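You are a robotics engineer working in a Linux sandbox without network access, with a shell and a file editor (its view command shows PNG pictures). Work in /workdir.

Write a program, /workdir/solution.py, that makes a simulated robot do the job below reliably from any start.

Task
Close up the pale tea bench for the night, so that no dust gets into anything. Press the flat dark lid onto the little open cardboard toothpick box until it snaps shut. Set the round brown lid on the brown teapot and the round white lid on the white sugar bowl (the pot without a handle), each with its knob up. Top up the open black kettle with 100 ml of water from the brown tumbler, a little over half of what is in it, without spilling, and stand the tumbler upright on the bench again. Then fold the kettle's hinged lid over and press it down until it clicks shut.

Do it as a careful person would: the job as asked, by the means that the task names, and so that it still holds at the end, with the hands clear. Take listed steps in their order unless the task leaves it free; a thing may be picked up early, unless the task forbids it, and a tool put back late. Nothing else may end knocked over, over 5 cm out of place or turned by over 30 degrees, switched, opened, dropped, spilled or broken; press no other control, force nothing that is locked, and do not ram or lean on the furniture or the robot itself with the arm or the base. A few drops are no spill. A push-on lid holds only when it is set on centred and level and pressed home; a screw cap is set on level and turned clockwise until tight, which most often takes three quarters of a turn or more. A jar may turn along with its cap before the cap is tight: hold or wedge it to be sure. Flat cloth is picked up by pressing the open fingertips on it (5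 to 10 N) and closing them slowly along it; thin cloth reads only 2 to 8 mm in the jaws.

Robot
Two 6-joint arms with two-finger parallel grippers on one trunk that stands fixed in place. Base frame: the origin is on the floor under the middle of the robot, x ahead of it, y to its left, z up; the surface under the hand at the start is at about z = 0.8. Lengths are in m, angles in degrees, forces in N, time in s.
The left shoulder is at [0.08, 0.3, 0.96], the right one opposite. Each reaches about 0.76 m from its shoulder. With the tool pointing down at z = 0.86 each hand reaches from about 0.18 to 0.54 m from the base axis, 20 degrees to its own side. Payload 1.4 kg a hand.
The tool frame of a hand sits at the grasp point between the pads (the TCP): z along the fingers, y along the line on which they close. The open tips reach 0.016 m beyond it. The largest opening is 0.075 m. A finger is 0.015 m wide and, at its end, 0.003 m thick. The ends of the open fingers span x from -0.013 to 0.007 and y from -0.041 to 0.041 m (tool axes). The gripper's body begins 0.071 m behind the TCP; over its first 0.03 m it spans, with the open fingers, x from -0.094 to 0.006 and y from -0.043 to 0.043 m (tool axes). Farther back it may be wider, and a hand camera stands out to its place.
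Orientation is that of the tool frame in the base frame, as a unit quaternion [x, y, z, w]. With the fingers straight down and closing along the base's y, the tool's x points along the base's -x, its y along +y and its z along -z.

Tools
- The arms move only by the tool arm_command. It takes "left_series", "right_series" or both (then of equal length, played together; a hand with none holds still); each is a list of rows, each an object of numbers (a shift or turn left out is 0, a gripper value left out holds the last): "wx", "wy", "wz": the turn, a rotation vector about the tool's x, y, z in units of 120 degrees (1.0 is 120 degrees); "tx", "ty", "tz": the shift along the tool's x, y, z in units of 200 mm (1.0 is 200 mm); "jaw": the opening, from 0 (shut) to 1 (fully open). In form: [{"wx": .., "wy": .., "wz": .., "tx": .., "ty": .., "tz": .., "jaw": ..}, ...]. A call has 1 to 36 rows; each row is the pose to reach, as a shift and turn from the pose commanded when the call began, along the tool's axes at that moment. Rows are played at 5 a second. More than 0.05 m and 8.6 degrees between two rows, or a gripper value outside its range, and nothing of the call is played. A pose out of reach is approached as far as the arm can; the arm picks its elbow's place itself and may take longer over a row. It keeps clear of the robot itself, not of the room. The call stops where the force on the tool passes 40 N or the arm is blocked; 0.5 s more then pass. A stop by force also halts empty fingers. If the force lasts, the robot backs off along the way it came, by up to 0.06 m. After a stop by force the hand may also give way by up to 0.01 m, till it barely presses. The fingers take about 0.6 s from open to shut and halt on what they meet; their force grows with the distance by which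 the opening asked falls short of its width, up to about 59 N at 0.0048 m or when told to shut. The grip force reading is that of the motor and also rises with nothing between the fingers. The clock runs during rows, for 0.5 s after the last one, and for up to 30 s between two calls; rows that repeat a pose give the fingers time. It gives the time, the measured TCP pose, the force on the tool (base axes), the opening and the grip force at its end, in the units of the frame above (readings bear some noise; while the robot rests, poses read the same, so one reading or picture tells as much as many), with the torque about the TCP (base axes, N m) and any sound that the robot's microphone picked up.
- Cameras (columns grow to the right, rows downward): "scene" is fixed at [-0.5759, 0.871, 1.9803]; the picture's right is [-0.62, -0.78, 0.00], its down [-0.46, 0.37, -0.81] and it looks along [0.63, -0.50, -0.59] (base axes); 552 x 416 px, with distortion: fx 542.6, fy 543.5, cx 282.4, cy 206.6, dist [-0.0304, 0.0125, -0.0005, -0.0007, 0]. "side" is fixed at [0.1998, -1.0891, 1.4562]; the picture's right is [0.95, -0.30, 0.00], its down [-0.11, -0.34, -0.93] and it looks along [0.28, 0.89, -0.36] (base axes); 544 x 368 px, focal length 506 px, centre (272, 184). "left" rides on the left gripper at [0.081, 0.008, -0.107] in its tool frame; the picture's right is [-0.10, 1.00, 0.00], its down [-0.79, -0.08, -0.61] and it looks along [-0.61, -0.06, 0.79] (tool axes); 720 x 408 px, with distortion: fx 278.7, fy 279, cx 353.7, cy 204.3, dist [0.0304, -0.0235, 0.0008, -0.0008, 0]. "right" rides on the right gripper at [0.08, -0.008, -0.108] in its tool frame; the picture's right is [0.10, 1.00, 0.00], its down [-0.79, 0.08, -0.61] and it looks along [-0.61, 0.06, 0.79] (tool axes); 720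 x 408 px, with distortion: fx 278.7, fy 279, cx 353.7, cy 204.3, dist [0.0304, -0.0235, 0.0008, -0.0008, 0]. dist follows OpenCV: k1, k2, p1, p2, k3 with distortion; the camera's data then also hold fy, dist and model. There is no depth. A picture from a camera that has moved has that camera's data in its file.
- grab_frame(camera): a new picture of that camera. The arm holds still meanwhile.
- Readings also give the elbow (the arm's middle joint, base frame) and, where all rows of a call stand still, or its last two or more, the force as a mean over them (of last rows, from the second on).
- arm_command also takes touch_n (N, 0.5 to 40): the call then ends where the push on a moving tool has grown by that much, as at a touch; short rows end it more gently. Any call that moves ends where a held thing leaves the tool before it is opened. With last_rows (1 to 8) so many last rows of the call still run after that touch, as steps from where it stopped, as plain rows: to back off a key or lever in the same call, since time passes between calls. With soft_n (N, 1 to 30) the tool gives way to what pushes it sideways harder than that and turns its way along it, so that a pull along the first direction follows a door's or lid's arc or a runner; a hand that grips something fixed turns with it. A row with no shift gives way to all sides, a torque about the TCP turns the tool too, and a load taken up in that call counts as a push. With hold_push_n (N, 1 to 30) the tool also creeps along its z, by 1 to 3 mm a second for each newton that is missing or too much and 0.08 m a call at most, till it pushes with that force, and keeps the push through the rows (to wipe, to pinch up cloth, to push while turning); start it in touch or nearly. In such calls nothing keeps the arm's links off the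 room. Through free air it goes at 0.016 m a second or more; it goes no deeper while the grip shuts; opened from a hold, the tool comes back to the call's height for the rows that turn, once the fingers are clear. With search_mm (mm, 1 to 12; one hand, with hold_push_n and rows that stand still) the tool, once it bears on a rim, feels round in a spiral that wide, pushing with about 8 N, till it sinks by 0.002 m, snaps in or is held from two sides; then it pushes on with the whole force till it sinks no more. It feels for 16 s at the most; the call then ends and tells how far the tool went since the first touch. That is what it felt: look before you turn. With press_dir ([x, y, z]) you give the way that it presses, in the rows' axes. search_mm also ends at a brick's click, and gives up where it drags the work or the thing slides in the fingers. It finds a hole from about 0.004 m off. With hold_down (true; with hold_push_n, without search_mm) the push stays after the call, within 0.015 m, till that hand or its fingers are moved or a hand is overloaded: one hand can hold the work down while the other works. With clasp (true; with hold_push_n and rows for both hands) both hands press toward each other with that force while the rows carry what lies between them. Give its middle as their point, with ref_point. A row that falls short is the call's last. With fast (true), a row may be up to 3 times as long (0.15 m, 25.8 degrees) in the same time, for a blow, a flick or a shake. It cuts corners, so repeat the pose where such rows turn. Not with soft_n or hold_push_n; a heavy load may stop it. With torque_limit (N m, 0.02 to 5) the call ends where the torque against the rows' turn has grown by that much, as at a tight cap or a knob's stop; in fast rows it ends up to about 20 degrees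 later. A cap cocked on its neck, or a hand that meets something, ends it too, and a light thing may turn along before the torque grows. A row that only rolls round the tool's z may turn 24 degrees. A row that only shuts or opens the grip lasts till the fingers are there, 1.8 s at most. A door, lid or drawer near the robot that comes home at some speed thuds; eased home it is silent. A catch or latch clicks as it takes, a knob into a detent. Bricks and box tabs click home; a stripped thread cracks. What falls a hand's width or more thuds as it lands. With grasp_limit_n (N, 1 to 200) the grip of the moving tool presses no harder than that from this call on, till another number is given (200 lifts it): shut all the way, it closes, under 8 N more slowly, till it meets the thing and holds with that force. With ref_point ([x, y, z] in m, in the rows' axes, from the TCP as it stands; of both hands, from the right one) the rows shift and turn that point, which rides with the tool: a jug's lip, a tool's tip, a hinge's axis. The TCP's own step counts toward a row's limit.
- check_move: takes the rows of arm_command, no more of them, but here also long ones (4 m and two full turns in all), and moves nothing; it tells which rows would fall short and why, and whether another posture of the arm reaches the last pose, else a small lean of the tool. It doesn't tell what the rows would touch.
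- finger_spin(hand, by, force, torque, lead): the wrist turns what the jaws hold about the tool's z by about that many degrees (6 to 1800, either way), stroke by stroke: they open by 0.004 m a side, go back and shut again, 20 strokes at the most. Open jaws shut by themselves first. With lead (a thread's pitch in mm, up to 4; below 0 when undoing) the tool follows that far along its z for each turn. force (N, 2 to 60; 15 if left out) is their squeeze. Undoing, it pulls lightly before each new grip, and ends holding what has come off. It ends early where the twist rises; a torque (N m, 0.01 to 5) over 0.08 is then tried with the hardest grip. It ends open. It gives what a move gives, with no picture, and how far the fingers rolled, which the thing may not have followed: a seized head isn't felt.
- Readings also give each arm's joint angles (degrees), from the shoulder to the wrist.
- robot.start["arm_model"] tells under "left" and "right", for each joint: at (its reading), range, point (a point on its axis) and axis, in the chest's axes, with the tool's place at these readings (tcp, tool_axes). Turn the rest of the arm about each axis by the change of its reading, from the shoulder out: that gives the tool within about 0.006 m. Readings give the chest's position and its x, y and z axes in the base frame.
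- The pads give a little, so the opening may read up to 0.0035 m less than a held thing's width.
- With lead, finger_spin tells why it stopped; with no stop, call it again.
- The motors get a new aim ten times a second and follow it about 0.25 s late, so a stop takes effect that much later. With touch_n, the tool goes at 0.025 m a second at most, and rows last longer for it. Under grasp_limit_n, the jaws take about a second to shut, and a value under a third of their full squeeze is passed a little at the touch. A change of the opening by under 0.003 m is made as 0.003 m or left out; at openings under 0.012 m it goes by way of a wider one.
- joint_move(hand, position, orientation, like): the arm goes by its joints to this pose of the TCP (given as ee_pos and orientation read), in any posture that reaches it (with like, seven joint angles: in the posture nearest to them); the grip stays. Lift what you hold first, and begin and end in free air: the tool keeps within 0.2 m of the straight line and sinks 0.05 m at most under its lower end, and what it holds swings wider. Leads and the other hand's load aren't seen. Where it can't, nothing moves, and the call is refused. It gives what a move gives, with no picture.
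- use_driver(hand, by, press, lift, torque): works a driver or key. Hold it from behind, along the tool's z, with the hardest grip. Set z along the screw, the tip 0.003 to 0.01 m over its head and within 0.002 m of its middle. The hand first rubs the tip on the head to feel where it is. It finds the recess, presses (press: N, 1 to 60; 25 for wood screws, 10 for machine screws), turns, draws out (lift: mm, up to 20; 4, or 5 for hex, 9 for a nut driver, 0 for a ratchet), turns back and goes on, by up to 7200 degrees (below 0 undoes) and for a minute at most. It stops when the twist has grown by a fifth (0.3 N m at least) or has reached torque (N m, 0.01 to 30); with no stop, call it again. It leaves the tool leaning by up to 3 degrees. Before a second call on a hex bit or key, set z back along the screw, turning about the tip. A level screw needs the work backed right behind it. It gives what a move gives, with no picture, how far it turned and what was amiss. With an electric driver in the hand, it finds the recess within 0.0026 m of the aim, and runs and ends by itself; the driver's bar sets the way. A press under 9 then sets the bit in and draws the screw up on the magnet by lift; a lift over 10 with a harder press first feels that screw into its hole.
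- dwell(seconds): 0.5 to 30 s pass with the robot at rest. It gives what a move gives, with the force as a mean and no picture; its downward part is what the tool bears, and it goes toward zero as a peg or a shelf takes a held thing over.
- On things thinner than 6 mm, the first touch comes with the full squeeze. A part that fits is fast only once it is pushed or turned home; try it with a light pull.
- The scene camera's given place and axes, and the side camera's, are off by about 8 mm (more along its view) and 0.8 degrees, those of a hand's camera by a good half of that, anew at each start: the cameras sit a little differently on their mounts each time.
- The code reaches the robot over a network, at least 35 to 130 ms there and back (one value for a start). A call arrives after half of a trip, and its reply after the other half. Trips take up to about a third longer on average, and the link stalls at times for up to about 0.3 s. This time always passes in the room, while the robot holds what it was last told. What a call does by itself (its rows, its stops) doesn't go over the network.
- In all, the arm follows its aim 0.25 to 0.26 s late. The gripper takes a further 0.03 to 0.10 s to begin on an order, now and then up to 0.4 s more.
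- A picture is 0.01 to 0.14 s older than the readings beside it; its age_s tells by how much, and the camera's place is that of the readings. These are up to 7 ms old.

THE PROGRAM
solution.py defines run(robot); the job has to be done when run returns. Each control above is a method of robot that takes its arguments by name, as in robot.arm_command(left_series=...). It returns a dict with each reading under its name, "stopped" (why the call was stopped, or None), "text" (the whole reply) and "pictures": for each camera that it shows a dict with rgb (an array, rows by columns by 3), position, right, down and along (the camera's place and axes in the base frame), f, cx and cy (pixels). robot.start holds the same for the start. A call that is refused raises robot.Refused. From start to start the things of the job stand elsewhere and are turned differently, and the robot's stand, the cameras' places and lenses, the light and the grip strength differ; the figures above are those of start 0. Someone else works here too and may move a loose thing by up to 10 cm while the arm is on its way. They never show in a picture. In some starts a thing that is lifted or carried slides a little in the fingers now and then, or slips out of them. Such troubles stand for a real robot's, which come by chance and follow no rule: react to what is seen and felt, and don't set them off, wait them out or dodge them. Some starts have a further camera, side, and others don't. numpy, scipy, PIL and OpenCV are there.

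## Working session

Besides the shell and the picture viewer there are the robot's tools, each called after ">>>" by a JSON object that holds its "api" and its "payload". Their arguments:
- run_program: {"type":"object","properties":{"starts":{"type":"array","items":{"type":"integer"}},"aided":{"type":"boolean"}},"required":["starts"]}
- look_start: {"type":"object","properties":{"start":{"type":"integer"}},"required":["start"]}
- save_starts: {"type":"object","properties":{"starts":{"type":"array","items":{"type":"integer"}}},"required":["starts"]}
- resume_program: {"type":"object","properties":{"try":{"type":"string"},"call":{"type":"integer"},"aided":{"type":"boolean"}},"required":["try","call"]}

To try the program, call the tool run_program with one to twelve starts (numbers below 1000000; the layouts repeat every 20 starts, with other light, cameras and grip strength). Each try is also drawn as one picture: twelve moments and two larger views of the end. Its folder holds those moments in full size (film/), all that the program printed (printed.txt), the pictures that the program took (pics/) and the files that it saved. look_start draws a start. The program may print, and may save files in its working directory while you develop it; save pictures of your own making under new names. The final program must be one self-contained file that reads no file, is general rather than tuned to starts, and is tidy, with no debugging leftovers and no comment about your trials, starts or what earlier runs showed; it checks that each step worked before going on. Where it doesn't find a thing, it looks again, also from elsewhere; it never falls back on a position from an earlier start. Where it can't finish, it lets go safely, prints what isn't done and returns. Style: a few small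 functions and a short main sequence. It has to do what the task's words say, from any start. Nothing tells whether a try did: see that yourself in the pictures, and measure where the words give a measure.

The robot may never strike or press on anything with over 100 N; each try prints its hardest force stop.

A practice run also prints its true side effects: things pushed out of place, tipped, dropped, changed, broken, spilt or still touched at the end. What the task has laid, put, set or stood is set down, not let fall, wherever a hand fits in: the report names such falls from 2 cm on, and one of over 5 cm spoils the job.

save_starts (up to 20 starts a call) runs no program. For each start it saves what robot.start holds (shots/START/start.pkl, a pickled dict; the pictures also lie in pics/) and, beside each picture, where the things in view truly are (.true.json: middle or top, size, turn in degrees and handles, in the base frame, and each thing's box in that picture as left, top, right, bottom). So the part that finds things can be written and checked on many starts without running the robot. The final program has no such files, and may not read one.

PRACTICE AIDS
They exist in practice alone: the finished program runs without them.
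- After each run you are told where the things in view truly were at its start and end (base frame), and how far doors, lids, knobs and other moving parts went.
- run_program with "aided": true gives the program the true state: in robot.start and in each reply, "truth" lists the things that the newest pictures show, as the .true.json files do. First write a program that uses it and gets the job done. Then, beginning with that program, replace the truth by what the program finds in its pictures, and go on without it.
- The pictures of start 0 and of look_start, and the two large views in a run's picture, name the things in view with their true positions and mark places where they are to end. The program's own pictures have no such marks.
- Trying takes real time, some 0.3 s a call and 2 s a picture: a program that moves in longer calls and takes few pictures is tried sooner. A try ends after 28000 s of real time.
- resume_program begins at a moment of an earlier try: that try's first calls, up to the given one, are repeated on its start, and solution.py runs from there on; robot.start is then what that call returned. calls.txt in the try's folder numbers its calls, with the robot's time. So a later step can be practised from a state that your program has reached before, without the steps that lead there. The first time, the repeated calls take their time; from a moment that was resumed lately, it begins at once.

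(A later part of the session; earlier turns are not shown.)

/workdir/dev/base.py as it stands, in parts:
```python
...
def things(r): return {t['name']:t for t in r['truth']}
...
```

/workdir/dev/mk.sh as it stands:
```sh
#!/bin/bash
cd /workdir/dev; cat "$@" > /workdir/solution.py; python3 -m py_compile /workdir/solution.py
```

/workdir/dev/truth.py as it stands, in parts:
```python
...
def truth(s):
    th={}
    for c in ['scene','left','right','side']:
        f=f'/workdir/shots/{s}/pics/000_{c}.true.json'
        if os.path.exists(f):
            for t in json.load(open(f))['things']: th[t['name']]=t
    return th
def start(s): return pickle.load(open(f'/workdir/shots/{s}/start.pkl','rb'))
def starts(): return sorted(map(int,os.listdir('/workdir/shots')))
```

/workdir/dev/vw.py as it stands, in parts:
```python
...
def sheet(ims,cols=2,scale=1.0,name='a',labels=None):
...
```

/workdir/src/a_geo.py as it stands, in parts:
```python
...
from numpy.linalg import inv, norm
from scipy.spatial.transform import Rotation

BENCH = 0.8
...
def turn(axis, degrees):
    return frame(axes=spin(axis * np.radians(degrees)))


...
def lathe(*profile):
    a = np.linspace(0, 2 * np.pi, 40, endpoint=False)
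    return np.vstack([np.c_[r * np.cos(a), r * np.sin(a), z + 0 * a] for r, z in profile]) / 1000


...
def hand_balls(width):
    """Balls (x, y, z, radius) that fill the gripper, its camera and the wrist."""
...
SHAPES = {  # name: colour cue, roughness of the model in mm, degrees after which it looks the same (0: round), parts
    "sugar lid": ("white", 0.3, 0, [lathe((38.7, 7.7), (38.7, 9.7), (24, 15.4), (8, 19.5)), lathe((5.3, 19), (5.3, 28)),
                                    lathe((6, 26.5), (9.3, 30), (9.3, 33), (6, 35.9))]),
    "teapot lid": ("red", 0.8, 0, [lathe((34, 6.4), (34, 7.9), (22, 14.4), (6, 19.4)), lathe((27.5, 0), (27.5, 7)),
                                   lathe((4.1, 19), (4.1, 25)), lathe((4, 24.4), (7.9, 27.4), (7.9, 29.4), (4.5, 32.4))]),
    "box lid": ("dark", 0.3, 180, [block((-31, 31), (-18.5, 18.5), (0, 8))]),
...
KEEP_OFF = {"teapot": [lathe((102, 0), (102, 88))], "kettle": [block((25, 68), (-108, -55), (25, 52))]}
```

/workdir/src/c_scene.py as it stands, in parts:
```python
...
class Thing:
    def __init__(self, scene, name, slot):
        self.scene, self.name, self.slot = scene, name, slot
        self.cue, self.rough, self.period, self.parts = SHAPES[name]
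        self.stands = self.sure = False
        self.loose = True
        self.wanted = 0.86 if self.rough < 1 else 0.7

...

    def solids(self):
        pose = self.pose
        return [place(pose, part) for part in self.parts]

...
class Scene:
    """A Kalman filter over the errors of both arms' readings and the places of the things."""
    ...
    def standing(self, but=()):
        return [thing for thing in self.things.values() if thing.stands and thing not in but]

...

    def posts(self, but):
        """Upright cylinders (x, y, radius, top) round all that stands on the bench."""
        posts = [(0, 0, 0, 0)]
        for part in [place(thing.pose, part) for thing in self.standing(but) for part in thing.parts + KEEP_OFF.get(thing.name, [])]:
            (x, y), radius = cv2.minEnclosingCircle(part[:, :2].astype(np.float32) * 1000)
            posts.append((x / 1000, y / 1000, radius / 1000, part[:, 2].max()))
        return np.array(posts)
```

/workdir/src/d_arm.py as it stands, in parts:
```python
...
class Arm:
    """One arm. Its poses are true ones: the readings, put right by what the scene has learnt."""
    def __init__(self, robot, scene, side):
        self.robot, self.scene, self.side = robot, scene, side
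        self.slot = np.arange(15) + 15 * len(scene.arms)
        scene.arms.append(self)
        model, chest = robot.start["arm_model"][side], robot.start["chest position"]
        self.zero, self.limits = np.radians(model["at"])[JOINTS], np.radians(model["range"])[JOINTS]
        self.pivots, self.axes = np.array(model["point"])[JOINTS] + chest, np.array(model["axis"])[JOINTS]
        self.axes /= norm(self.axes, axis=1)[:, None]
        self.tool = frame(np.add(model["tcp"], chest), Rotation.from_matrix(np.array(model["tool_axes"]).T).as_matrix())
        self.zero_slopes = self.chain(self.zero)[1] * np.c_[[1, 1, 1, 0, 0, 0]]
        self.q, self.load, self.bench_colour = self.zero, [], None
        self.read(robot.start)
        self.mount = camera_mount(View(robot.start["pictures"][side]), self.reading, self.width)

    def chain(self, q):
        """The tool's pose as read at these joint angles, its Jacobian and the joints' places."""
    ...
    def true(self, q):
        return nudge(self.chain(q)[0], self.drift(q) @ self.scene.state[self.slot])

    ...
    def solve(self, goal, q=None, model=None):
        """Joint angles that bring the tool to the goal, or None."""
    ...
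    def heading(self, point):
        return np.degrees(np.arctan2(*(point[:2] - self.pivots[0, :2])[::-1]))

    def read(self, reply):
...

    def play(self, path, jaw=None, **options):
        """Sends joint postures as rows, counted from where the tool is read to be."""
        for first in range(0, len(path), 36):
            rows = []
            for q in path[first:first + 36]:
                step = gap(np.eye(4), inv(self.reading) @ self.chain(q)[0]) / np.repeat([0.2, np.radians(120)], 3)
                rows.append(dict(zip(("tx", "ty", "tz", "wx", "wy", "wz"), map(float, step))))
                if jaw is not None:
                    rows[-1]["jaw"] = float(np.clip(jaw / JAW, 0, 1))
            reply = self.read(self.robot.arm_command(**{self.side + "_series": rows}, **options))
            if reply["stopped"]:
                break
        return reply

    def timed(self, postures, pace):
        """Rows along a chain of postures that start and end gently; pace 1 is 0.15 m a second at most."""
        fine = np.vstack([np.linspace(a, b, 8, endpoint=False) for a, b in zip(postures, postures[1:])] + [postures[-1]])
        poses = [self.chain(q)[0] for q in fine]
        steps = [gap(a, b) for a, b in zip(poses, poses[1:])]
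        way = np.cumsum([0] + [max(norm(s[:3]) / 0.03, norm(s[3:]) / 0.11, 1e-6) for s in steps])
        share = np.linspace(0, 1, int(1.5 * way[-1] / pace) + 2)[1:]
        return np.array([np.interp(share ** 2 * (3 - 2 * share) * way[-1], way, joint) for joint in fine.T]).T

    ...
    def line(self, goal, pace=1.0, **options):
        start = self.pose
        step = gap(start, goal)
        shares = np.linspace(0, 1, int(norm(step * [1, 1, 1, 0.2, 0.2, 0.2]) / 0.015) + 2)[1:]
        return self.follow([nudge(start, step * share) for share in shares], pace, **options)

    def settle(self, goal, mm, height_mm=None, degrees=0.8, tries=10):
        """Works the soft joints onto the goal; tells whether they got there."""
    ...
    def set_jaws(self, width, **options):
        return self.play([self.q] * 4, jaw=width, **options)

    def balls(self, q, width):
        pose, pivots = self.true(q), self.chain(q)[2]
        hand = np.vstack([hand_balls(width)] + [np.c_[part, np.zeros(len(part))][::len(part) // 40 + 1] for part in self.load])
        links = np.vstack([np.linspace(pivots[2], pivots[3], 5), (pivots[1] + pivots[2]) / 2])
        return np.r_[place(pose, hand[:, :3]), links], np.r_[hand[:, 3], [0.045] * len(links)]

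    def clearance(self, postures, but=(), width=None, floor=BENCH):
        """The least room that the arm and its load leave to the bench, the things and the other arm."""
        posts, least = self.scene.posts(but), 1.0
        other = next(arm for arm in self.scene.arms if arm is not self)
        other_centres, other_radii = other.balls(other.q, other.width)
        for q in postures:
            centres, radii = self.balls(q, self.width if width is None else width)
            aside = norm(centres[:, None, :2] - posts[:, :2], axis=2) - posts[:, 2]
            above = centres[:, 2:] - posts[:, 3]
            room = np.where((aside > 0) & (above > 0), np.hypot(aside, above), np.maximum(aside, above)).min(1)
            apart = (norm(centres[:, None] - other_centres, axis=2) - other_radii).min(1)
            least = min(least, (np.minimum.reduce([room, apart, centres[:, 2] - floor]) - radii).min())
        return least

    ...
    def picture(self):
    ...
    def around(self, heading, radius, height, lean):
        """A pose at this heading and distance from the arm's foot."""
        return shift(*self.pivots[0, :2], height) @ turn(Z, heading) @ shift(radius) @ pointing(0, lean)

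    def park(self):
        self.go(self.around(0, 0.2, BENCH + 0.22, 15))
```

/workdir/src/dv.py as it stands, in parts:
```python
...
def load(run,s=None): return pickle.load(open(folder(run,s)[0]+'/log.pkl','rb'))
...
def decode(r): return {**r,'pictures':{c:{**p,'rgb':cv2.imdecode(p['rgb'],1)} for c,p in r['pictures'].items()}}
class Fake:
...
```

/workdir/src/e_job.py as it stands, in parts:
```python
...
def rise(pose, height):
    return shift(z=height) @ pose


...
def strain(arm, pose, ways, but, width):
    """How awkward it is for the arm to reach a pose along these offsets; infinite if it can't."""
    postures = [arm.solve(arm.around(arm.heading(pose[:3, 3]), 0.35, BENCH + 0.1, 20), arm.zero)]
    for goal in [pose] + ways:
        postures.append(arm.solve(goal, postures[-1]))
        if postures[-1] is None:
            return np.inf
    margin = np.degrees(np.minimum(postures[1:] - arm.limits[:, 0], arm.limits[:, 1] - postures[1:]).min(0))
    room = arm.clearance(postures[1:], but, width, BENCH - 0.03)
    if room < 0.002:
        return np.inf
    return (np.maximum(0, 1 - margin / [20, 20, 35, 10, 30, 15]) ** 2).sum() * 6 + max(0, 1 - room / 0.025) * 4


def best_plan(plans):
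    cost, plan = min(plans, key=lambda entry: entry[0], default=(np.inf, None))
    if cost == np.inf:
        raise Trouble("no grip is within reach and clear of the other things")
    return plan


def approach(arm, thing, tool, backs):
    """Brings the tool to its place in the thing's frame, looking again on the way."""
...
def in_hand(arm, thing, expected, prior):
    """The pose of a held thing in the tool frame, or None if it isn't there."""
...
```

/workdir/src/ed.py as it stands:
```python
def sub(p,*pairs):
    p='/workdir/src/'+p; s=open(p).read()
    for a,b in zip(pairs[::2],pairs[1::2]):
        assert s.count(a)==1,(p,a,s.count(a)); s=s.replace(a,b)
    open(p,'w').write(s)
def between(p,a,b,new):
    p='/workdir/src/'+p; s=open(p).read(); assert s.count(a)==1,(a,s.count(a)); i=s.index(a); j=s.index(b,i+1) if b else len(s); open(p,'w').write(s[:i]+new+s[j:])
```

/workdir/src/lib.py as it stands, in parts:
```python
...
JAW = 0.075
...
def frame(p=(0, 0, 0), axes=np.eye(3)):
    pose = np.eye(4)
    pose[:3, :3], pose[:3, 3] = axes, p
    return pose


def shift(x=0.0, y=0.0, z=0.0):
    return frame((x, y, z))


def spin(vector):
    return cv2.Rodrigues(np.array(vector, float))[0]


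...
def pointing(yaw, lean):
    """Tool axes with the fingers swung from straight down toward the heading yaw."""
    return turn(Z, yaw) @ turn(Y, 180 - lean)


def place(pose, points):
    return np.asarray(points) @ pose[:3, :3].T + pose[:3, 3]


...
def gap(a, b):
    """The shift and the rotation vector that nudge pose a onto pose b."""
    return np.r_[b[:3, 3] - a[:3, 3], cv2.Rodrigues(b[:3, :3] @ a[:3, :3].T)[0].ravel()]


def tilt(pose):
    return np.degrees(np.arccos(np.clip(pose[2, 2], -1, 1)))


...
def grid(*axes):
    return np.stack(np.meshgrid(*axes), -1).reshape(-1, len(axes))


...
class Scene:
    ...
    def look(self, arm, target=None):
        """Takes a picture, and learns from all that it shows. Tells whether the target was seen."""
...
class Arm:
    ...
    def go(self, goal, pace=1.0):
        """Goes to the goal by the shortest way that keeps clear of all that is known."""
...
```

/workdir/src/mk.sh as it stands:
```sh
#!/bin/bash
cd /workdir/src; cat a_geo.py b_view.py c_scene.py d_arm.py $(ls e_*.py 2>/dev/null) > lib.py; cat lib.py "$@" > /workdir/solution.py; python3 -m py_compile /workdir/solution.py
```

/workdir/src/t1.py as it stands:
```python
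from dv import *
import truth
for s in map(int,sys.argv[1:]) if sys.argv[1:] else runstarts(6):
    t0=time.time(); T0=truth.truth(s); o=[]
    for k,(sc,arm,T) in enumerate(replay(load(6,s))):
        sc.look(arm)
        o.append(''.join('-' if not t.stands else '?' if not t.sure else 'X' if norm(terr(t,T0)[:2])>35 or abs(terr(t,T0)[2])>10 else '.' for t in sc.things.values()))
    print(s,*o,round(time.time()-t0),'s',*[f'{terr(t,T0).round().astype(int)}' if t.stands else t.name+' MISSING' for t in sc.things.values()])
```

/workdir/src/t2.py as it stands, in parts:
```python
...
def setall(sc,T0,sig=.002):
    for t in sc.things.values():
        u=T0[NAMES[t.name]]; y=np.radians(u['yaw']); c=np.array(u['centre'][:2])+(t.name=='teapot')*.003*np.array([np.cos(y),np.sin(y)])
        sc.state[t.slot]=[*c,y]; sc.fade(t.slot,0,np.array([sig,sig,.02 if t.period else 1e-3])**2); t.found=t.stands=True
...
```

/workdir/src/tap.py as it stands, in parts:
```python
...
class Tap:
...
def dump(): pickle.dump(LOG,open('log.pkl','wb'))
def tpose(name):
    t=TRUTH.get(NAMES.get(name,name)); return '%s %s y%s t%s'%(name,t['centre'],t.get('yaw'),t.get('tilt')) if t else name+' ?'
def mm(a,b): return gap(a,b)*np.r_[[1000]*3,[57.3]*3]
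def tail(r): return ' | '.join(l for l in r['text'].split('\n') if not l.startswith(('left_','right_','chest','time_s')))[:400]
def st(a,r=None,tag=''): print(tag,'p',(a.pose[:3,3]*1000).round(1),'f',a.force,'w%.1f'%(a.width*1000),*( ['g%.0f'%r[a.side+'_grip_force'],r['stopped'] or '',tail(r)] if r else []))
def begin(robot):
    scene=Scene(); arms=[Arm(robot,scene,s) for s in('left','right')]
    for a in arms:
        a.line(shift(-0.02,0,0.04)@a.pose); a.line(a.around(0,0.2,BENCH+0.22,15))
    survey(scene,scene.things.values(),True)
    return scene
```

View /workdir/view/a.png

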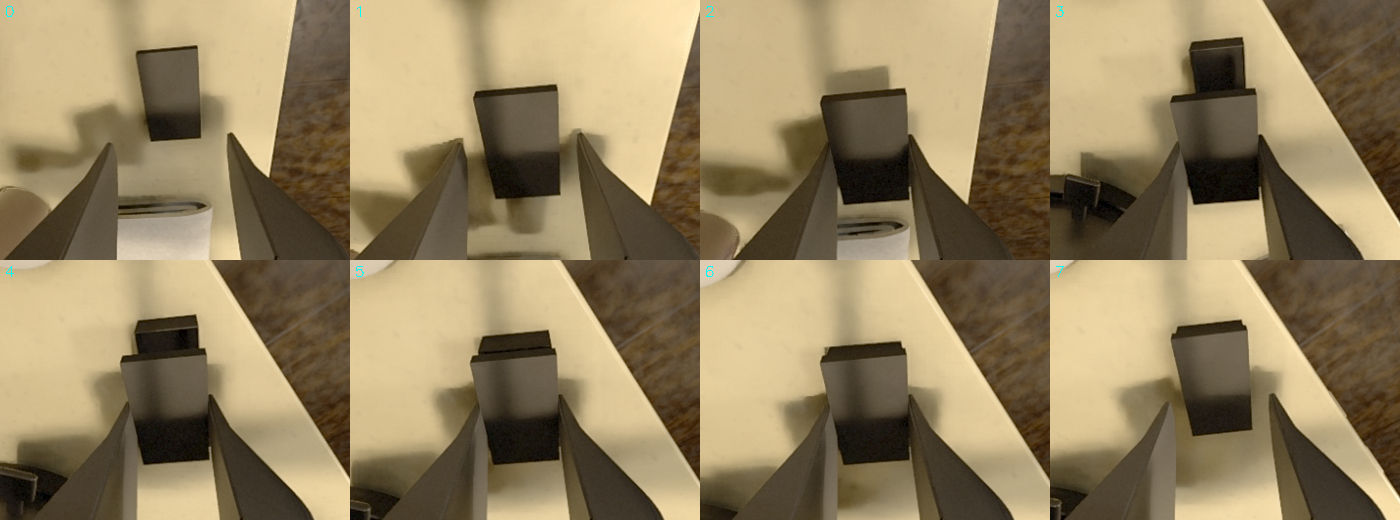

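```bash
cd /workdir/src
python3 - <<'EOF'
from ed import *
sub('d_arm.py','''        self.read(robot.start)
''','''        self.read(robot.start)
        self.command, self.heard = self.reading, ""
''')
between('d_arm.py','    def play','    def timed','''    def send(self, moves, jaw=None, **options):
        """Sends rows, given as poses relative to the last command."""
        rows = []
        for move in moves:
            step = gap(np.eye(4), move) / np.repeat([0.2, np.radians(120)], 3)
            rows.append(dict(zip(("tx", "ty", "tz", "wx", "wy", "wz"), map(float, step))))
            if jaw is not None:
                rows[-1]["jaw"] = float(np.clip(jaw / JAW, 0, 1))
        reply = self.read(self.robot.arm_command(**{self.side + "_series": rows}, **options))
        self.command = self.reading if reply["stopped"] else self.command @ moves[-1]
        self.heard += "".join(line for line in reply["text"].splitlines() if line.startswith("heard"))
        return reply

    def play(self, path, **options):
        """Goes through joint postures, counted from where the tool is read to be."""
        for first in range(0, len(path), 36):
            reply = self.send([inv(self.reading) @ self.chain(q)[0] for q in path[first:first + 36]], **options)
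            if reply["stopped"]:
                break
        return reply

    def lag(self):
        """How far the command lies beyond the tool; the soft joints press in step with it."""
        return gap(self.reading, self.command)[:3]

    def push(self, vector):
        """Moves the command by a vector in base axes, wherever the tool has got to."""
        shares = np.linspace(0, 1, int(norm(vector) / 0.006) + 2)[1:]
        return self.send([frame(vector @ self.command[:3, :3] * share) for share in shares])

    def relax(self):
        self.push(-self.lag())

''')
sub('d_arm.py','self.play([self.q] * 4, jaw=width, **options)','self.send([np.eye(4)] * 4, width, **options)')
sub('tap.py',"if not l.startswith(('left_','right_','chest','time_s'))","if not l.startswith(('left_','right_','chest','time_s','left joints','right joints'))","'w%.1f'%(a.width*1000),","'lag',a.lag()*1000,'w%.1f'%(a.width*1000),")
EOF
cat >> e_job.py <<'EOF'


def knob_grip(lid, yaw, lean):
    knob = lid.parts[-1]
    widest = knob[knob[:, 0] == knob[:, 0].max(), 2].mean()
    return shift(z=widest) @ pointing(yaw, lean) @ shift(-0.001, 0, -0.0095)


def plan_round(scene, lid, pot, height):
    plans = []
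    for arm in scene.arms:
        for lean in (0, 15, 30, 40, 50):
            ends = []
            for thing, base, ways in ((lid, 0, lambda pose: [pose @ shift(z=-0.06)]), (pot, height, lambda pose: [rise(pose, 0.06)])):
                point = thing.pose[:3, 3]
                options = []
                for aside in (0, -20, 20, -40, 40, -65, 65):
                    yaw = arm.heading(point) + aside
                    pose = frame(point + Z * base) @ knob_grip(lid, yaw, lean)
                    options.append((strain(arm, pose, ways(pose), [lid, thing], 0.04) + (aside / 50) ** 2, yaw))
                ends.append(min(options))
            plans.append((ends[0][0] + ends[1][0] + (lean / 30) ** 2, (arm, lean, ends[0][1], ends[1][1])))
    return best_plan(plans)
EOF
cat > x3.py <<'EOF'
def run(robot):
    robot=Tap(robot)
    try:
      scene=begin(robot)
      for ln,pn,H in(('teapot lid','teapot',.088),('sugar lid','sugar bowl',.058)):
        lid,pot=scene.things[ln],scene.things[pn]; t0=time.time()
        arm,lean,y0,y1=plan_round(scene,lid,pot,H); print(arm.side,lean,y0,y1,time.time()-t0)
        grip=inv(lid.pose)@frame(lid.pose[:3,3])@knob_grip(lid,y0,lean)
        arm.set_jaws(0.045)
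        approach(arm,lid,grip,(0.06,0.022))
        goal=lid.pose@grip; arm.line(goal,0.5); n=robot.n; print(arm.settle(goal,1.2),robot.n-n,mm(arm.pose,goal)); 
        print('seen',scene.look(arm,lid),mm(arm.pose,lid.pose@grip))
        r=arm.set_jaws(0,grasp_limit_n=30); st(arm,r,'grip')
        exp=inv(arm.pose)@lid.pose; lid.stands=lid.loose=False
        arm.line(rise(arm.pose,0.04)); prior=np.diag((np.array([3,2,3,4,6,4])/[1000,1000,1000,57,57,57])**2)
        held=in_hand(arm,lid,exp,prior); print('held',mm(exp,held),tpose(ln),(arm.pose@held)[:3,3]*1000,tilt(arm.pose@held))
        arm.load=[place(held,p) for p in lid.parts]
        def level(h):
            now=arm.pose@held; fix=np.cross(now[:3,2],Z); R=spin(fix)@arm.pose[:3,:3]; R=spin(Z*np.radians(y1-np.degrees(np.arctan2(-R[0,1],R[1,1]))))@R
            return frame(pot.pose[:3,3]+Z*(H+h)-R@held[:3,3],R)
        for h in(0.06,0.035,0.016):
            goal=level(h); (arm.go if h==.06 else arm.line)(goal); n=robot.n; ok=arm.settle(goal,1.2 if h<.02 else 3,3); b=pot.pose
            print(h,ok,robot.n-n,mm(arm.pose,goal),scene.look(arm,pot),mm(b,pot.pose)); print('   ',tpose(ln),tpose(pn),mm(pot.pose,arm.pose@held)[:3])
        for h in(0.009,0.004,0,-.004,-.004,-.004):
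            goal=level(h); r=arm.line(goal,.5); arm.picture(); st(arm,r,h); print('   ',tpose(ln),tpose(pn),mm(pot.pose,arm.pose@held)[:3])
        arm.relax(); st(arm,None,'relaxed')
        r=arm.set_jaws(.035); st(arm,r,'open'); arm.load=[]
        arm.line(arm.pose@shift(z=-.05)); arm.picture(); print('   ',tpose(ln),tpose(pn))
        pot.parts=pot.parts+[p+Z*H for p in lid.parts]; arm.park()
    finally: dump()
EOF
./mk.sh tap.py x3.py
```

```text
(no output)
```

>>> {"api": "run_program", "payload": {"starts": [2], "aided": true}}

```text
start 2: the program crashed; ended at 75 s after 63 calls; force stops 0; side effects: none; picture: runs/008_start2/film.png
truly, at the start (base frame, m): empty toothpick box middle [0.408, 0.073, 0.81], turned 57.0 degrees; teapot lid middle [0.414, -0.223, 0.816], turned -40.0 degrees; brown teapot middle [0.562, -0.295, 0.847], turned 108.0 degrees; sugar bowl lid middle [0.408, -0.049, 0.818], turned 41.0 degrees; sugar bowl middle [0.702, -0.103, 0.832], turned 149.0 degrees; smoked tumbler middle [0.58, 0.28, 0.865], turned 90.0 degrees; kettle middle [0.64, 0.087, 0.914], turned -90.0 degrees; tea bench top [0.58, -0.15, 0.8], turned 90.0 degrees; kettle lid middle [0.641, 0.065, 1.072], turned to 82.0 degrees (shut 0.0, open 82.0); white guest towel middle [0.474, 0.34, 0.812], its own corners [[0.528, 0.278, 0.803], [0.531, 0.283, 0.809], [0.553, 0.297, 0.807], [0.529, 0.276, 0.819]], 29% lying open; toothpick box lid middle [0.43, 0.18, 0.804], turned 90.0 degrees; blue teacup middle [0.5, -0.55, 0.836], turned -140.0 degrees; kettle switch middle [0.543, 0.063, 0.838], turned to 0.0 degrees (shut 0.0, open 14.0); towel warmer switch middle [0.588, 0.54, 0.834], turned to -7.0 degrees (shut -7.0, open 7.0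); kettle base middle [0.64, 0.118, 0.811], turned -90.0 degrees; tea tray middle [0.54, -0.64, 0.825], turned 90.0 degrees
truly, at the end (base frame, m): empty toothpick box middle [0.408, 0.073, 0.81], turned 57.0 degrees; teapot lid middle [0.563, -0.293, 0.903], turned -51.0 degrees; brown teapot middle [0.562, -0.295, 0.847], turned 108.0 degrees; sugar bowl lid middle [0.408, -0.049, 0.818], turned 41.0 degrees; sugar bowl middle [0.702, -0.103, 0.832], turned 149.0 degrees; smoked tumbler middle [0.58, 0.28, 0.865], turned 90.0 degrees; kettle middle [0.64, 0.087, 0.914], turned -90.0 degrees; tea bench top [0.58, -0.15, 0.8], turned 90.0 degrees; kettle lid middle [0.641, 0.065, 1.072], turned to 82.0 degrees (shut 0.0, open 82.0); toothpick box lid middle [0.43, 0.18, 0.804], turned 90.0 degrees; white guest towel middle [0.474, 0.34, 0.812], its own corners [[0.528, 0.278, 0.803], [0.531, 0.283, 0.809], [0.553, 0.297, 0.807], [0.529, 0.276, 0.819]], 29% lying open; kettle switch middle [0.543, 0.063, 0.838], turned to 0.0 degrees (shut 0.0, open 14.0); blue teacup middle [0.5, -0.55, 0.836], turned -140.0 degrees; towel warmer switch middle [0.588, 0.54, 0.834], turned to -7.0 degrees (shut -7.0, open 7.0)
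truly, parts that move: kettle lid turns from 0 (shut) to 82 (open) degrees: 82 at the start, 82 to 82 on the way, 82 at the end; kettle switch turns from 0 (shut) to 14 (open) degrees: 0 at the start, 0 to 0 on the way, 0 at the end; towel warmer switch turns from -7 (shut) to 7 (open) degrees: -7 at the start, -7 to -7 on the way, -7 at the end; dial turns from 0 (shut) to 355 (open) degrees: 0 at the start, 0 to 0 on the way, 0 at the end
.562, -0.295, 0.847] y108.0 t0 [ -0.8   1.1 145.5]
0.035 True 2 [ 0.2  0.   0.6 -0.1  0.2 -0.1] False [-0.  0.  0.  0.  0.  0.]
    teapot lid [0.562, -0.291, 0.938] y-51.0 t1 teapot [0.562, -0.295, 0.847] y108.0 t0 [ -0.3   0.2 122.1]
0.016 True 2 [ 0.   0.6 -2.2 -0.   0.3 -0. ] False [-0.1  0.   0.   0.   0.   0. ]
    teapot lid [0.562, -0.293, 0.923] y-51.0 t1 teapot [0.562, -0.295, 0.847] y108.0 t0 [  0.4  -0.6 106.3]
0.009 p [ 552.8 -294.6  934.3] f [2.1 0.1 1. ] lag [ 2.3 -1.1 -2.7] w14.6 g31  
    teapot lid [0.56, -0.293, 0.913] y-51.0 t1 teapot [0.562, -0.295, 0.847] y108.0 t0 [-1.6  0.8 97. ]
0.004 p [ 554.4 -295.8  933.1] f [ 1.2 -0.6  1.9] lag [ 2.2 -0.6 -6.4] w14.6 g30  
    teapot lid [0.562, -0.293, 0.912] y-51.0 t1 teapot [0.562, -0.295, 0.847] y108.0 t0 [ 0.2 -0.5 95.8]
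0 p [ 554.6 -296.2  924.2] f [-4.7  0.6  0.2] lag [ 1.8  0.2 -5.3] w14.6 g31  
    teapot lid [0.562, -0.293, 0.903] y-51.0 t0 teapot [0.562, -0.295, 0.847] y108.0 t0 [ 0.4 -0.8 86.9]
-0.004 p [ 555.7 -295.6  923.9] f [ 0.3 -0.2  3.3] lag [ 0.4  0.4 -7.9] w14.6 g31  
    teapot lid [0.564, -0.293, 0.903] y-51.0 t0 teapot [0.562, -0.295, 0.847] y108.0 t0 [ 1.8 -0.2 86.7]
-0.004 p [ 555.9 -295.   923.5] f [-0.4  0.7  5.2] lag [ -1.3  -0.1 -10.1] w14.6 g31  
    teapot lid [0.564, -0.293, 0.903] y-51.0 t0 teapot [0.562, -0.295, 0.848] y108.0 t0 [ 2.   0.4 86.3]
-0.004 p [ 555.6 -295.3  923.5] f [-5.9  0.2  1.5] lag [ -2.7  -0.2 -12.3] w14.6 g30  
    teapot lid [0.563, -0.293, 0.903] y-51.0 t0 teapot [0.562, -0.295, 0.847] y108.0 t0 [ 1.7  0.1 86.3]
relaxed p [ 555.9 -294.7  924.9] f [-6.1 -0.1 -1.1] lag [-0.3 -0.6 -1.5] w14.6
open p [ 555.7 -295.2  925. ] f [ 0.4 -0.4  0.8] lag [-0.1 -0.1 -1.5] w35.5 g0  
    teapot lid [0.563, -0.293, 0.903] y-51.0 t0 teapot [0.562, -0.295, 0.847] y108.0 t0
Traceback (most recent call last):
  File "solution.py", line 790, in run
    arm,lean,y0,y1=plan_round(scene,lid,pot,H); print(arm.side,lean,y0,y1,time.time()-t0)
                   ~~~~~~~~~~^^^^^^^^^^^^^^^^^
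  File "solution.py", line 749, in plan_round
    return best_plan(plans)
  File "solution.py", line 685, in best_plan
    raise Trouble("no grip is within reach and clear of the other things")
<run_path>.Trouble: no grip is within reach and clear of the other things
```

```bash
cd /workdir/src; head -c 900 /workdir/runs/008_start2/printed.txt; cat >> dv.py <<'EOF'
def pics(run,s=None): return [decode(q)['pictures'][kw['camera']]['rgb'] for n,kw,q in load(run,s) if n=='grab_frame']
def gam(i,g=.6): return (255*(i/255.)**g).astype(np.uint8)
EOF
python3 -c "
from dv import *
P=pics(8)[6:]; print(len(P))
sheet([gam(P[i][20:300,180:530]) for i in (0,2,3,4,5,6,9,-1)],4,1)
"
```

```text
right 30 11.746304091308632 0.23702557950050274 1.6201481819152832
True 5 [-0.4 -0.2  0.4  0.1 -0.   0. ]
seen True [-0.1  0.3  0.3  0.1 -0.1 -0. ]
grip p [ 406.5 -229.   836.9] f [-0.5  0.1  0.3] lag [0.5 0.3 1.3] w14.6 g31  
held [-0.5 -1.1  0.6  0.1 -1.   0.1] teapot lid [0.411, -0.225, 0.852] y-40.0 t1 [ 407.9 -228.   835.7] 0.36503485482195575
0.06 True 1 [-0.4 -1.   1.9 -0.1 -0.4  0.2] True [0.6 0.2 0.  0.  0.  0. ]
    teapot lid [0.561, -0.29, 0.962] y-51.0 t2 teapot [0.562, -0.295, 0.847] y108.0 t0 [ -0.8   1.1 145.5]
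0.035 True 2 [ 0.2  0.   0.6 -0.1  0.2 -0.1] False [-0.  0.  0.  0.  0.  0.]
    teapot lid [0.562, -0.291, 0.938] y-51.0 t1 teapot [0.562, -0.295, 0.847] y108.0 t0 [ -0.3   0.2 122.1]
0.016 True 2 [ 0.   0.6 -2.2 -0.   0.3 -0. ] False [-0.1  0.   0.   0.   0.   0. ]
    teapot lid [0.562, -0.293, 0.923] y-51.0 t1 teapot [0.562, -0.295, 0.847] y108.0 t0 [  0.4  -0.14
```

View /workdir/view/a.png

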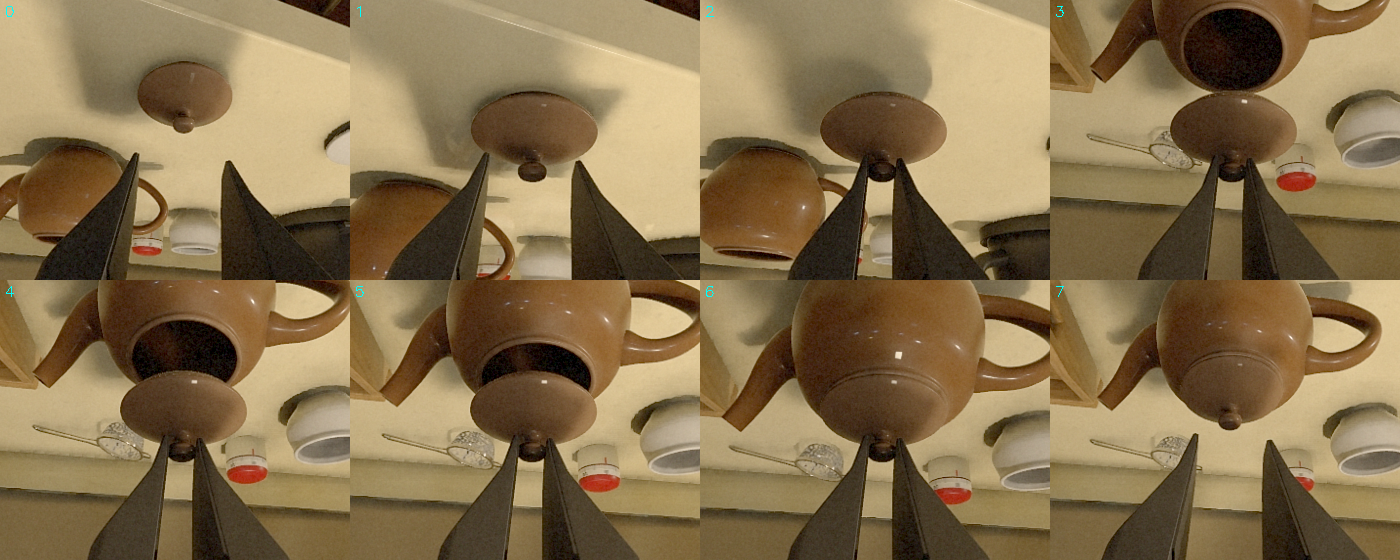

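```bash
cd /workdir/src
python3 - <<'EOF'
from ed import *
sub('a_geo.py','from scipy.spatial.transform','from scipy.spatial import ConvexHull\nfrom scipy.spatial.transform')
between('c_scene.py','    def posts',None,'')
sub('c_scene.py','''        self.cue, self.rough, self.period, self.parts = SHAPES[name]
''','''        self.cue, self.rough, self.period, parts = SHAPES[name]
        self.reshape(parts)
''','''    def solids(self):''','''    def reshape(self, parts):
        self.parts = parts
        self.walls = [np.unique(ConvexHull(part).equations.round(5), axis=0) for part in parts + KEEP_OFF.get(self.name, [])]

    def distance(self, points):
        points = place(inv(self.pose), points)
        return np.min([(points @ walls[:, :3].T + walls[:, 3]).max(1) for walls in self.walls], 0)

    def solids(self):''')
between('d_arm.py','    def balls','    def go','''    def balls(self, q, width):
        """Centres and radii of balls that fill the arm and its load, and which of them may come down to the bench."""
        pose, pivots = self.true(q), self.chain(q)[2]
        hand = np.vstack([hand_balls(width)] + [np.c_[part, np.zeros(len(part))][::len(part) // 60 + 1] for part in self.load])
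        links = np.vstack([np.linspace(pivots[2], pivots[3], 5), (pivots[1] + pivots[2]) / 2])
        radii = np.r_[hand[:, 3], [0.045] * len(links)]
        return np.r_[place(pose, hand[:, :3]), links], radii, radii < 0.02

    def clearance(self, postures, but=(), width=None, landing=False):
        """The least room that the arm and its load leave to the bench, the things and the other arm."""
        centres, radii, low = map(np.concatenate, zip(*[self.balls(q, width or self.width) for q in postures]))
        other = next(arm for arm in self.scene.arms if arm is not self)
        other_centres, other_radii, _ = other.balls(other.q, other.width)
        rooms = [thing.distance(centres) for thing in self.scene.standing(but)]
        rooms.append((norm(centres[:, None] - other_centres, axis=2) - other_radii).min(1))
        rooms.append(centres[:, 2] - BENCH + landing * low)
        return (np.min(rooms, 0) - radii).min()

''')
sub('e_job.py','but, width, BENCH - 0.03)','but, width, landing=True)','(0, 15, 30, 40, 50):','(0, 15, 30, 40, 48, 55):','lambda pose: [rise(pose, 0.06)]','lambda pose: [rise(pose, 0.02), rise(pose, 0.03) @ shift(z=-0.04)]')
EOF
cat > e_pour.py <<'EOF'


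# ---------------------------------------------------------------- pouring

LIP = np.array([0, -0.033, 0.13])


def tumbler_grip(lean, height):
    return shift(z=height) @ pointing(0, lean) @ shift(0, 0, -0.003)


def pouring(kettle, heading, angle, back, height):
    """The tumbler's pose, tipped by angle, with its lip so far short of the kettle's axis and over its rim."""
    return frame(kettle.pose[:3, 3]) @ turn(Z, heading) @ shift(0, back, 0.212 + height) @ turn(X, angle) @ frame(-LIP)
EOF
./mk.sh tap.py x3.py; cat > t6.py <<'EOF'
from t2 import *
def world(s):
    r=Fake(truth.start(s)); sc=Scene(); arms=[Arm(r,sc,x) for x in('left','right')]; setall(sc,truth.truth(s))
    for a in arms: a.q=a.solve(a.around(0,0.2,BENCH+0.22,15))
    for t in sc.things.values(): t.sure=True
    return sc
if __name__=='__main__':
  for s in(8,3):
    sc=world(s); a=sc.arms[0]; k,t=sc.things['kettle'],sc.things['tumbler']; t.stands=False; print(s,k.pose[:2,3]*1000,a.heading(k.pose[:3,3]))
    for lean in(55,62,70):
      g=tumbler_grip(lean,.092); a.load=[place(inv(g),lathe(*[(27+6.5*z/130,z) for z in range(0,131,13)]))]; a.width=.064
      for h in(-60,-45,-30,-15,0):
        o=[]
        for ang in(45,60,70,80):
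            res='   ---    '
            for H in np.arange(.01,.1,.005):
                q=a.solve(pouring(k,h,ang,.02,H)@g,a.solve(a.around(-15,.55,1.05,60)))
                if q is not None and a.clearance([q])>.01: res='H%2.0f J4%3.0f J5%3.0f J6%3.0f J7%3.0f'%(H*1000,*np.degrees(q[2:])); break
            o.append(res)
        print(lean,h,' | '.join(o))
  for s in truth.starts():
    sc=world(s); T=sc.things; t0=time.time(); o=[]
    for f,args in((plan_box,(T['box lid'],T['box'])),(plan_round,(T['teapot lid'],T['teapot'],.087)),(plan_round,(T['sugar lid'],T['sugar bowl'],.058))):
        try: p=f(sc,*args); o.append((p[0].side[0],round(180-tilt(p[1])),p[2]) if f==plan_box else (p[0].side[0],p[1],round(p[2]),round(p[3])))
        except Trouble: o.append('FAIL')
    print(s,*o,round(time.time()-t0))
EOF
python3 t6.py
```

```text
8 [540. 168.] -15.390402396797525
55 -60 H50 J4 95 J5  6 J6 65 J7-62 | H40 J4107 J5-12 J6 71 J7-71 | H35 J4114 J5-24 J6 73 J7-77 | H35 J4119 J5-35 J6 75 J7-83
55 -45 H50 J4101 J5  2 J6 82 J7-54 | H40 J4111 J5-13 J6 89 J7-65 | H35 J4116 J5-25 J6 93 J7-73 | H35 J4121 J5-35 J6 95 J7-81
55 -30 H50 J4102 J5  2 J6100 J7-46 |    ---     |    ---     |    ---    
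55 -15 H85 J4 93 J5 14 J6118 J7-37 |    ---     |    ---     |    ---    
55 0    ---     |    ---     |    ---     |    ---    
62 -60 H50 J4 99 J5 -0 J6 57 J7-62 | H40 J4109 J5-16 J6 61 J7-71 | H35 J4115 J5-27 J6 63 J7-77 | H35 J4119 J5-36 J6 65 J7-83
62 -45 H50 J4106 J5 -6 J6 74 J7-54 | H40 J4114 J5-19 J6 80 J7-65 | H35 J4119 J5-29 J6 83 J7-73 | H35 J4123 J5-38 J6 85 J7-82
62 -30 H50 J4109 J5 -7 J6 93 J7-48 | H40 J4115 J5-19 J6100 J7-61 | H35 J4119 J5-28 J6103 J7-70 |    ---    
62 -15 H90 J4101 J5  4 J6112 J7-40 |    ---     |    ---     |    ---    
62 0 H90 J4 96 J5 11 J6130 J7-31 |    ---     |    ---     |    ---    
70 -60 H45 J4102 J5 -9 J6 47 J7-60 | H40 J4110 J5-21 J6 50 J7-70 | H35 J4115 J5-30 J6 52 J7-76 | H35 J4118 J5-38 J6 54 J7-83
70 -45 H45 J4111 J5-16 J6 65 J7-54 | H40 J4117 J5-26 J6 69 J7-65 | H35 J4121 J5-33 J6 72 J7-73 | H35 J4124 J5-40 J6 74 J7-82
70 -30 H45 J4116 J5-18 J6 84 J7-48 | H40 J4120 J5-27 J6 90 J7-62 | H35 J4123 J5-34 J6 92 J7-71 | H35 J4126 J5-41 J6 95 J7-80
70 -15 H50 J4117 J5-17 J6105 J7-43 | H40 J4120 J5-26 J6110 J7-58 |    ---     |    ---    
70 0 H85 J4108 J5 -5 J6125 J7-37 |    ---     |    ---     |    ---    
3 [690.  68.] -20.22738852507703
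55 -60    ---     | H40 J4 40 J5 12 J6 78 J7-68 | H35 J4 54 J5 -3 J6 81 J7-75 | H35 J4 63 J5-15 J6 83 J7-83
55 -45    ---     | H40 J4 46 J5  9 J6 96 J7-63 | H35 J4 57 J5 -4 J6 99 J7-72 | H35 J4 63 J5-15 J6101 J7-81
55 -30    ---     |    ---     |    ---     |    ---    
55 -15    ---     |    ---     |    ---     |    ---    
55 0    ---     |    ---     |    ---     |    ---    
62 -60    ---     | H40 J4 46 J5  5 J6 70 J7-68 | H35 J4 57 J5 -7 J6 72 J7-75 | H35 J4 64 J5-17 J6 74 J7-83
62 -45 H50 J4 38 J5 18 J6 82 J7-51 | H40 J4 55 J5  0 J6 87 J7-64 | H35 J4 63 J5-10 J6 90 J7-72 | H35 J4 68 J5-19 J6 92 J7-81
62 -30 H50 J4 45 J5 15 J6 99 J7-45 | H40 J4 56 J5  0 J6106 J7-59 | H35 J4 62 J5 -9 J6109 J7-69 |    ---    
62 -15    ---     |    ---     |    ---     |    ---    
62 0    ---     |    ---     |    ---     |    ---    
70 -60 H45 J4 29 J5 17 J6 57 J7-56 | H40 J4 49 J5 -1 J6 60 J7-67 | H35 J4 58 J5-11 J6 62 J7-75 | H35 J4 64 J5-19 J6 63 J7-82
70 -45 H45 J4 52 J5  3 J6 74 J7-51 | H40 J4 62 J5 -8 J6 78 J7-64 | H35 J4 67 J5-16 J6 80 J7-72 | H35 J4 71 J5-22 J6 82 J7-81
70 -30 H45 J4 60 J5 -1 J6 92 J7-46 | H40 J4 66 J5-10 J6 97 J7-60 | H35 J4 70 J5-17 J6 99 J7-70 | H35 J4 72 J5-23 J6101 J7-80
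70 -15 H50 J4 60 J5  1 J6110 J7-41 | H40 J4 64 J5 -8 J6116 J7-57 |    ---     |    ---    
70 0 H85 J4 41 J5 17 J6129 J7-35 |    ---     |    ---     |    ---    
0 ('l', 30, 0.062) ('r', 30, 42, 8) ('r', 40, 53, 20) 3
2 ('l', 0, 0.037) ('r', 30, -8, 1) ('r', 55, 16, -3) 4
3 ('l', 15, 0.062) ('r', 40, -8, -3) ('r', 48, 20, 14) 4
4 ('l', 30, 0.062) ('r', 30, 21, 14) ('r', 30, 41, 35) 3
5 ('l', 15, 0.037) ('r', 30, 16, 2) ('r', 30, 34, 24) 4
6 ('l', 0, 0.037) ('r', 40, 21, 3) ('r', 55, 38, 20) 4
7 ('l', 0, 0.037) ('r', 30, 18, 5) ('r', 30, 38, 26) 4
8 ('l', 0, 0.037) ('r', 15, 23, 3) ('r', 40, 46, 24) 4
9 ('l', 0, 0.037) ('r', 30, -9, 1) ('r', 30, 32, 17) 4
10 ('l', 30, 0.037) ('r', 40, 4, -5) ('r', 40, 26, 18) 4
11 ('l', 0, 0.037) ('r', 40, -17, -2) ('r', 30, 29, 19) 4
12 ('l', 0, 0.037) ('r', 15, 42, 11) ('r', 30, 54, 38) 4
13 ('l', 0, 0.037) ('r', 40, 9, 10) ('r', 40, 40, 28) 4
14 ('l', 30, 0.062) ('r', 30, -4, -3) ('r', 15, 24, -7) 4
15 ('l', 0, 0.037) ('r', 40, -4, 6) ('r', 40, 34, -20) 4
16 ('l', 30, 0.062) ('r', 30, 18, 4) ('r', 30, 37, 22) 4
17 ('l', 0, 0.037) ('r', 40, 8, 7) ('l', 48, -40, -29) 4
18 ('l', 30, 0.062) ('r', 40, 22, 12) ('l', 40, -21, -31) 4
19 ('l', 15, 0.037) ('r', 30, 34, 8) ('l', 40, -32, -27) 4
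```

```bash
cd /workdir/src; cat >> e_pour.py <<'EOF'


def mouth_view(arm, tumbler):
    """A pose from which the hand's camera looks down into the tumbler as steeply as it can."""
    mouth, plans = place(tumbler.pose, Z * 0.13), []
    for slant, height, lean, roll in grid([8, 16, 24, 32], [0.14, 0.19], [0, 15, 30, 45, 55], [0, -70, -100, 70, 100]):
        heading = arm.heading(mouth)
        eye = mouth + place(turn(Z, heading), (-height * np.tan(np.radians(slant)), 0, height))
        axes = pointing(heading, lean) @ turn(Z, roll)
        pose = frame(eye - place(axes, arm.mount[:3, 3])) @ axes
        x, y, depth = place(inv(pose @ arm.mount), mouth)
        if abs(x / depth) < 0.9 and -0.42 < y / depth < (0.25 if abs(x / depth) > 0.6 else -0.3):
            plans.append((strain(arm, pose, [], [], JAW) + slant / 4 + 20 * height + abs(x / depth), pose))
    return best_plan(plans)
EOF
cat > x4.py <<'EOF'
def run(robot):
    robot=Tap(robot)
    try:
        scene=begin(robot); arm,R=scene.arms; cup,kettle=scene.things['tumbler'],scene.things['kettle']
        R.go(R.around(38,0.40,1.0,45)); scene.look(R)
        pv=mouth_view(arm,cup); arm.go(pv); print(scene.look(arm,cup),(arm.pose@arm.mount)[:3,3]*1000-cup.pose[:3,3]*1000)
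        home=frame(cup.pose[:3,3])@turn(Z,arm.heading(cup.pose[:3,3])); grip=inv(cup.pose)@home@tumbler_grip(62,.094)
        approach(arm,cup,grip,(0.09,0.055))
        goal=cup.pose@grip; arm.line(goal,0.5); n=robot.n; print(arm.settle(goal,1.5,3),robot.n-n,mm(arm.pose,goal)); arm.picture()
        r=arm.set_jaws(0,grasp_limit_n=50); st(arm,r,'grip'); home=frame(cup.pose[:3,3])@turn(Z,arm.heading(cup.pose[:3,3]))
        held=inv(arm.pose)@home; cup.stands=cup.loose=False
        r=arm.line(rise(arm.pose,0.03),.5); st(arm,r,'lift'); prior=np.diag((np.array([3,1,3,1,4,1])/[1000,1000,1000,57,57,57])**2)
        h2=in_hand(arm,cup,held,prior); print('held',None if h2 is None else mm(held,h2),tpose('tumbler'),(arm.pose@held)[:3,3]*1000,tilt(arm.pose@held))
        arm.load=[place(held,p) for p in cup.parts]
        P=lambda a,b,h:pouring(kettle,-45,a,b,h)@inv(held)
        up=rise(home,.16)@inv(held); arm.line(up,.6)
        way=[P(20,.12,.11),P(35,.07,.08),P(45,.03,.06)]
        for w in way: r=arm.line(w,.6); print(round(arm.clearance([arm.q])*1000),end=' ')
        for a in(50,55,58,61,64,67,70,73,76):
            g=P(a,.02,np.interp(a,[45,60,70],[.055,.043,.038])); arm.line(g,.4); r=robot.dwell(seconds=1.5); arm.read(r); arm.picture(); R.picture()
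            print(a,'%.1f'%tilt(arm.pose@held),TRUTH['smoked tumbler'].get('tilt'),{k:v for k,v in TRUTH['smoked tumbler'].items() if k not in('name','size','yaw','tilt','foot_top_z','box')},arm.heard,tail(r)); arm.heard=''
        print('n',robot.n)
        for w in way[::-1]+[up]: arm.line(w,.6)
        arm.line(rise(home,.012)@inv(held),.6); arm.settle(rise(home,.01)@inv(held),2,4)
        for h in(.003,-.003,-.004,-.004): r=arm.line(rise(home,h)@inv(held),.4); st(arm,r,h)
        arm.relax(); arm.set_jaws(JAW); arm.load=[]; cup.stands=cup.loose=True
        arm.line(arm.pose@shift(z=-.09),.6); scene.look(arm,cup); arm.go(pv); scene.look(arm,cup); R.picture()
        print(TRUTH['kettle'],TRUTH['smoked tumbler'])
    finally: dump()
EOF
./mk.sh tap.py x4.py; python3 -c "
from t6 import *
for s in (8,2,3,6):
    sc=world(s); a=sc.arms[0]; t=time.time(); p=mouth_view(a,sc.things['tumbler']); print((p@a.mount)[:3,3]*1000-sc.things['tumbler'].pose[:3,3]*1000,180-tilt(p),np.degrees(a.solve(p)),time.time()-t)
"
```

```text
[-87.3  -6.2 270. ] 15.0 [-3.5 34.  56.1 74.8 90.2  0.6] 0.06115221977233887Traceback (most recent call last):
  File "<string>", line 4, in <module>
    sc=world(s); a=sc.arms[0]; t=time.time(); p=mouth_view(a,sc.things['tumbler']); print((p@a.mount)[:3,3]*1000-sc.things['tumbler'].pose[:3,3]*1000,180-tilt(p),np.degrees(a.solve(p)),time.time()-t)
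                                                ~~~~~~~~~~^^^^^^^^^^^^^^^^^^^^^^^^
  File "/workdir/src/lib.py", line 778, in mouth_view
    return best_plan(plans)
  File "/workdir/src/lib.py", line 686, in best_plan
    raise Trouble("no grip is within reach and clear of the other things")
lib.Trouble: no grip is within reach and clear of the other things
```

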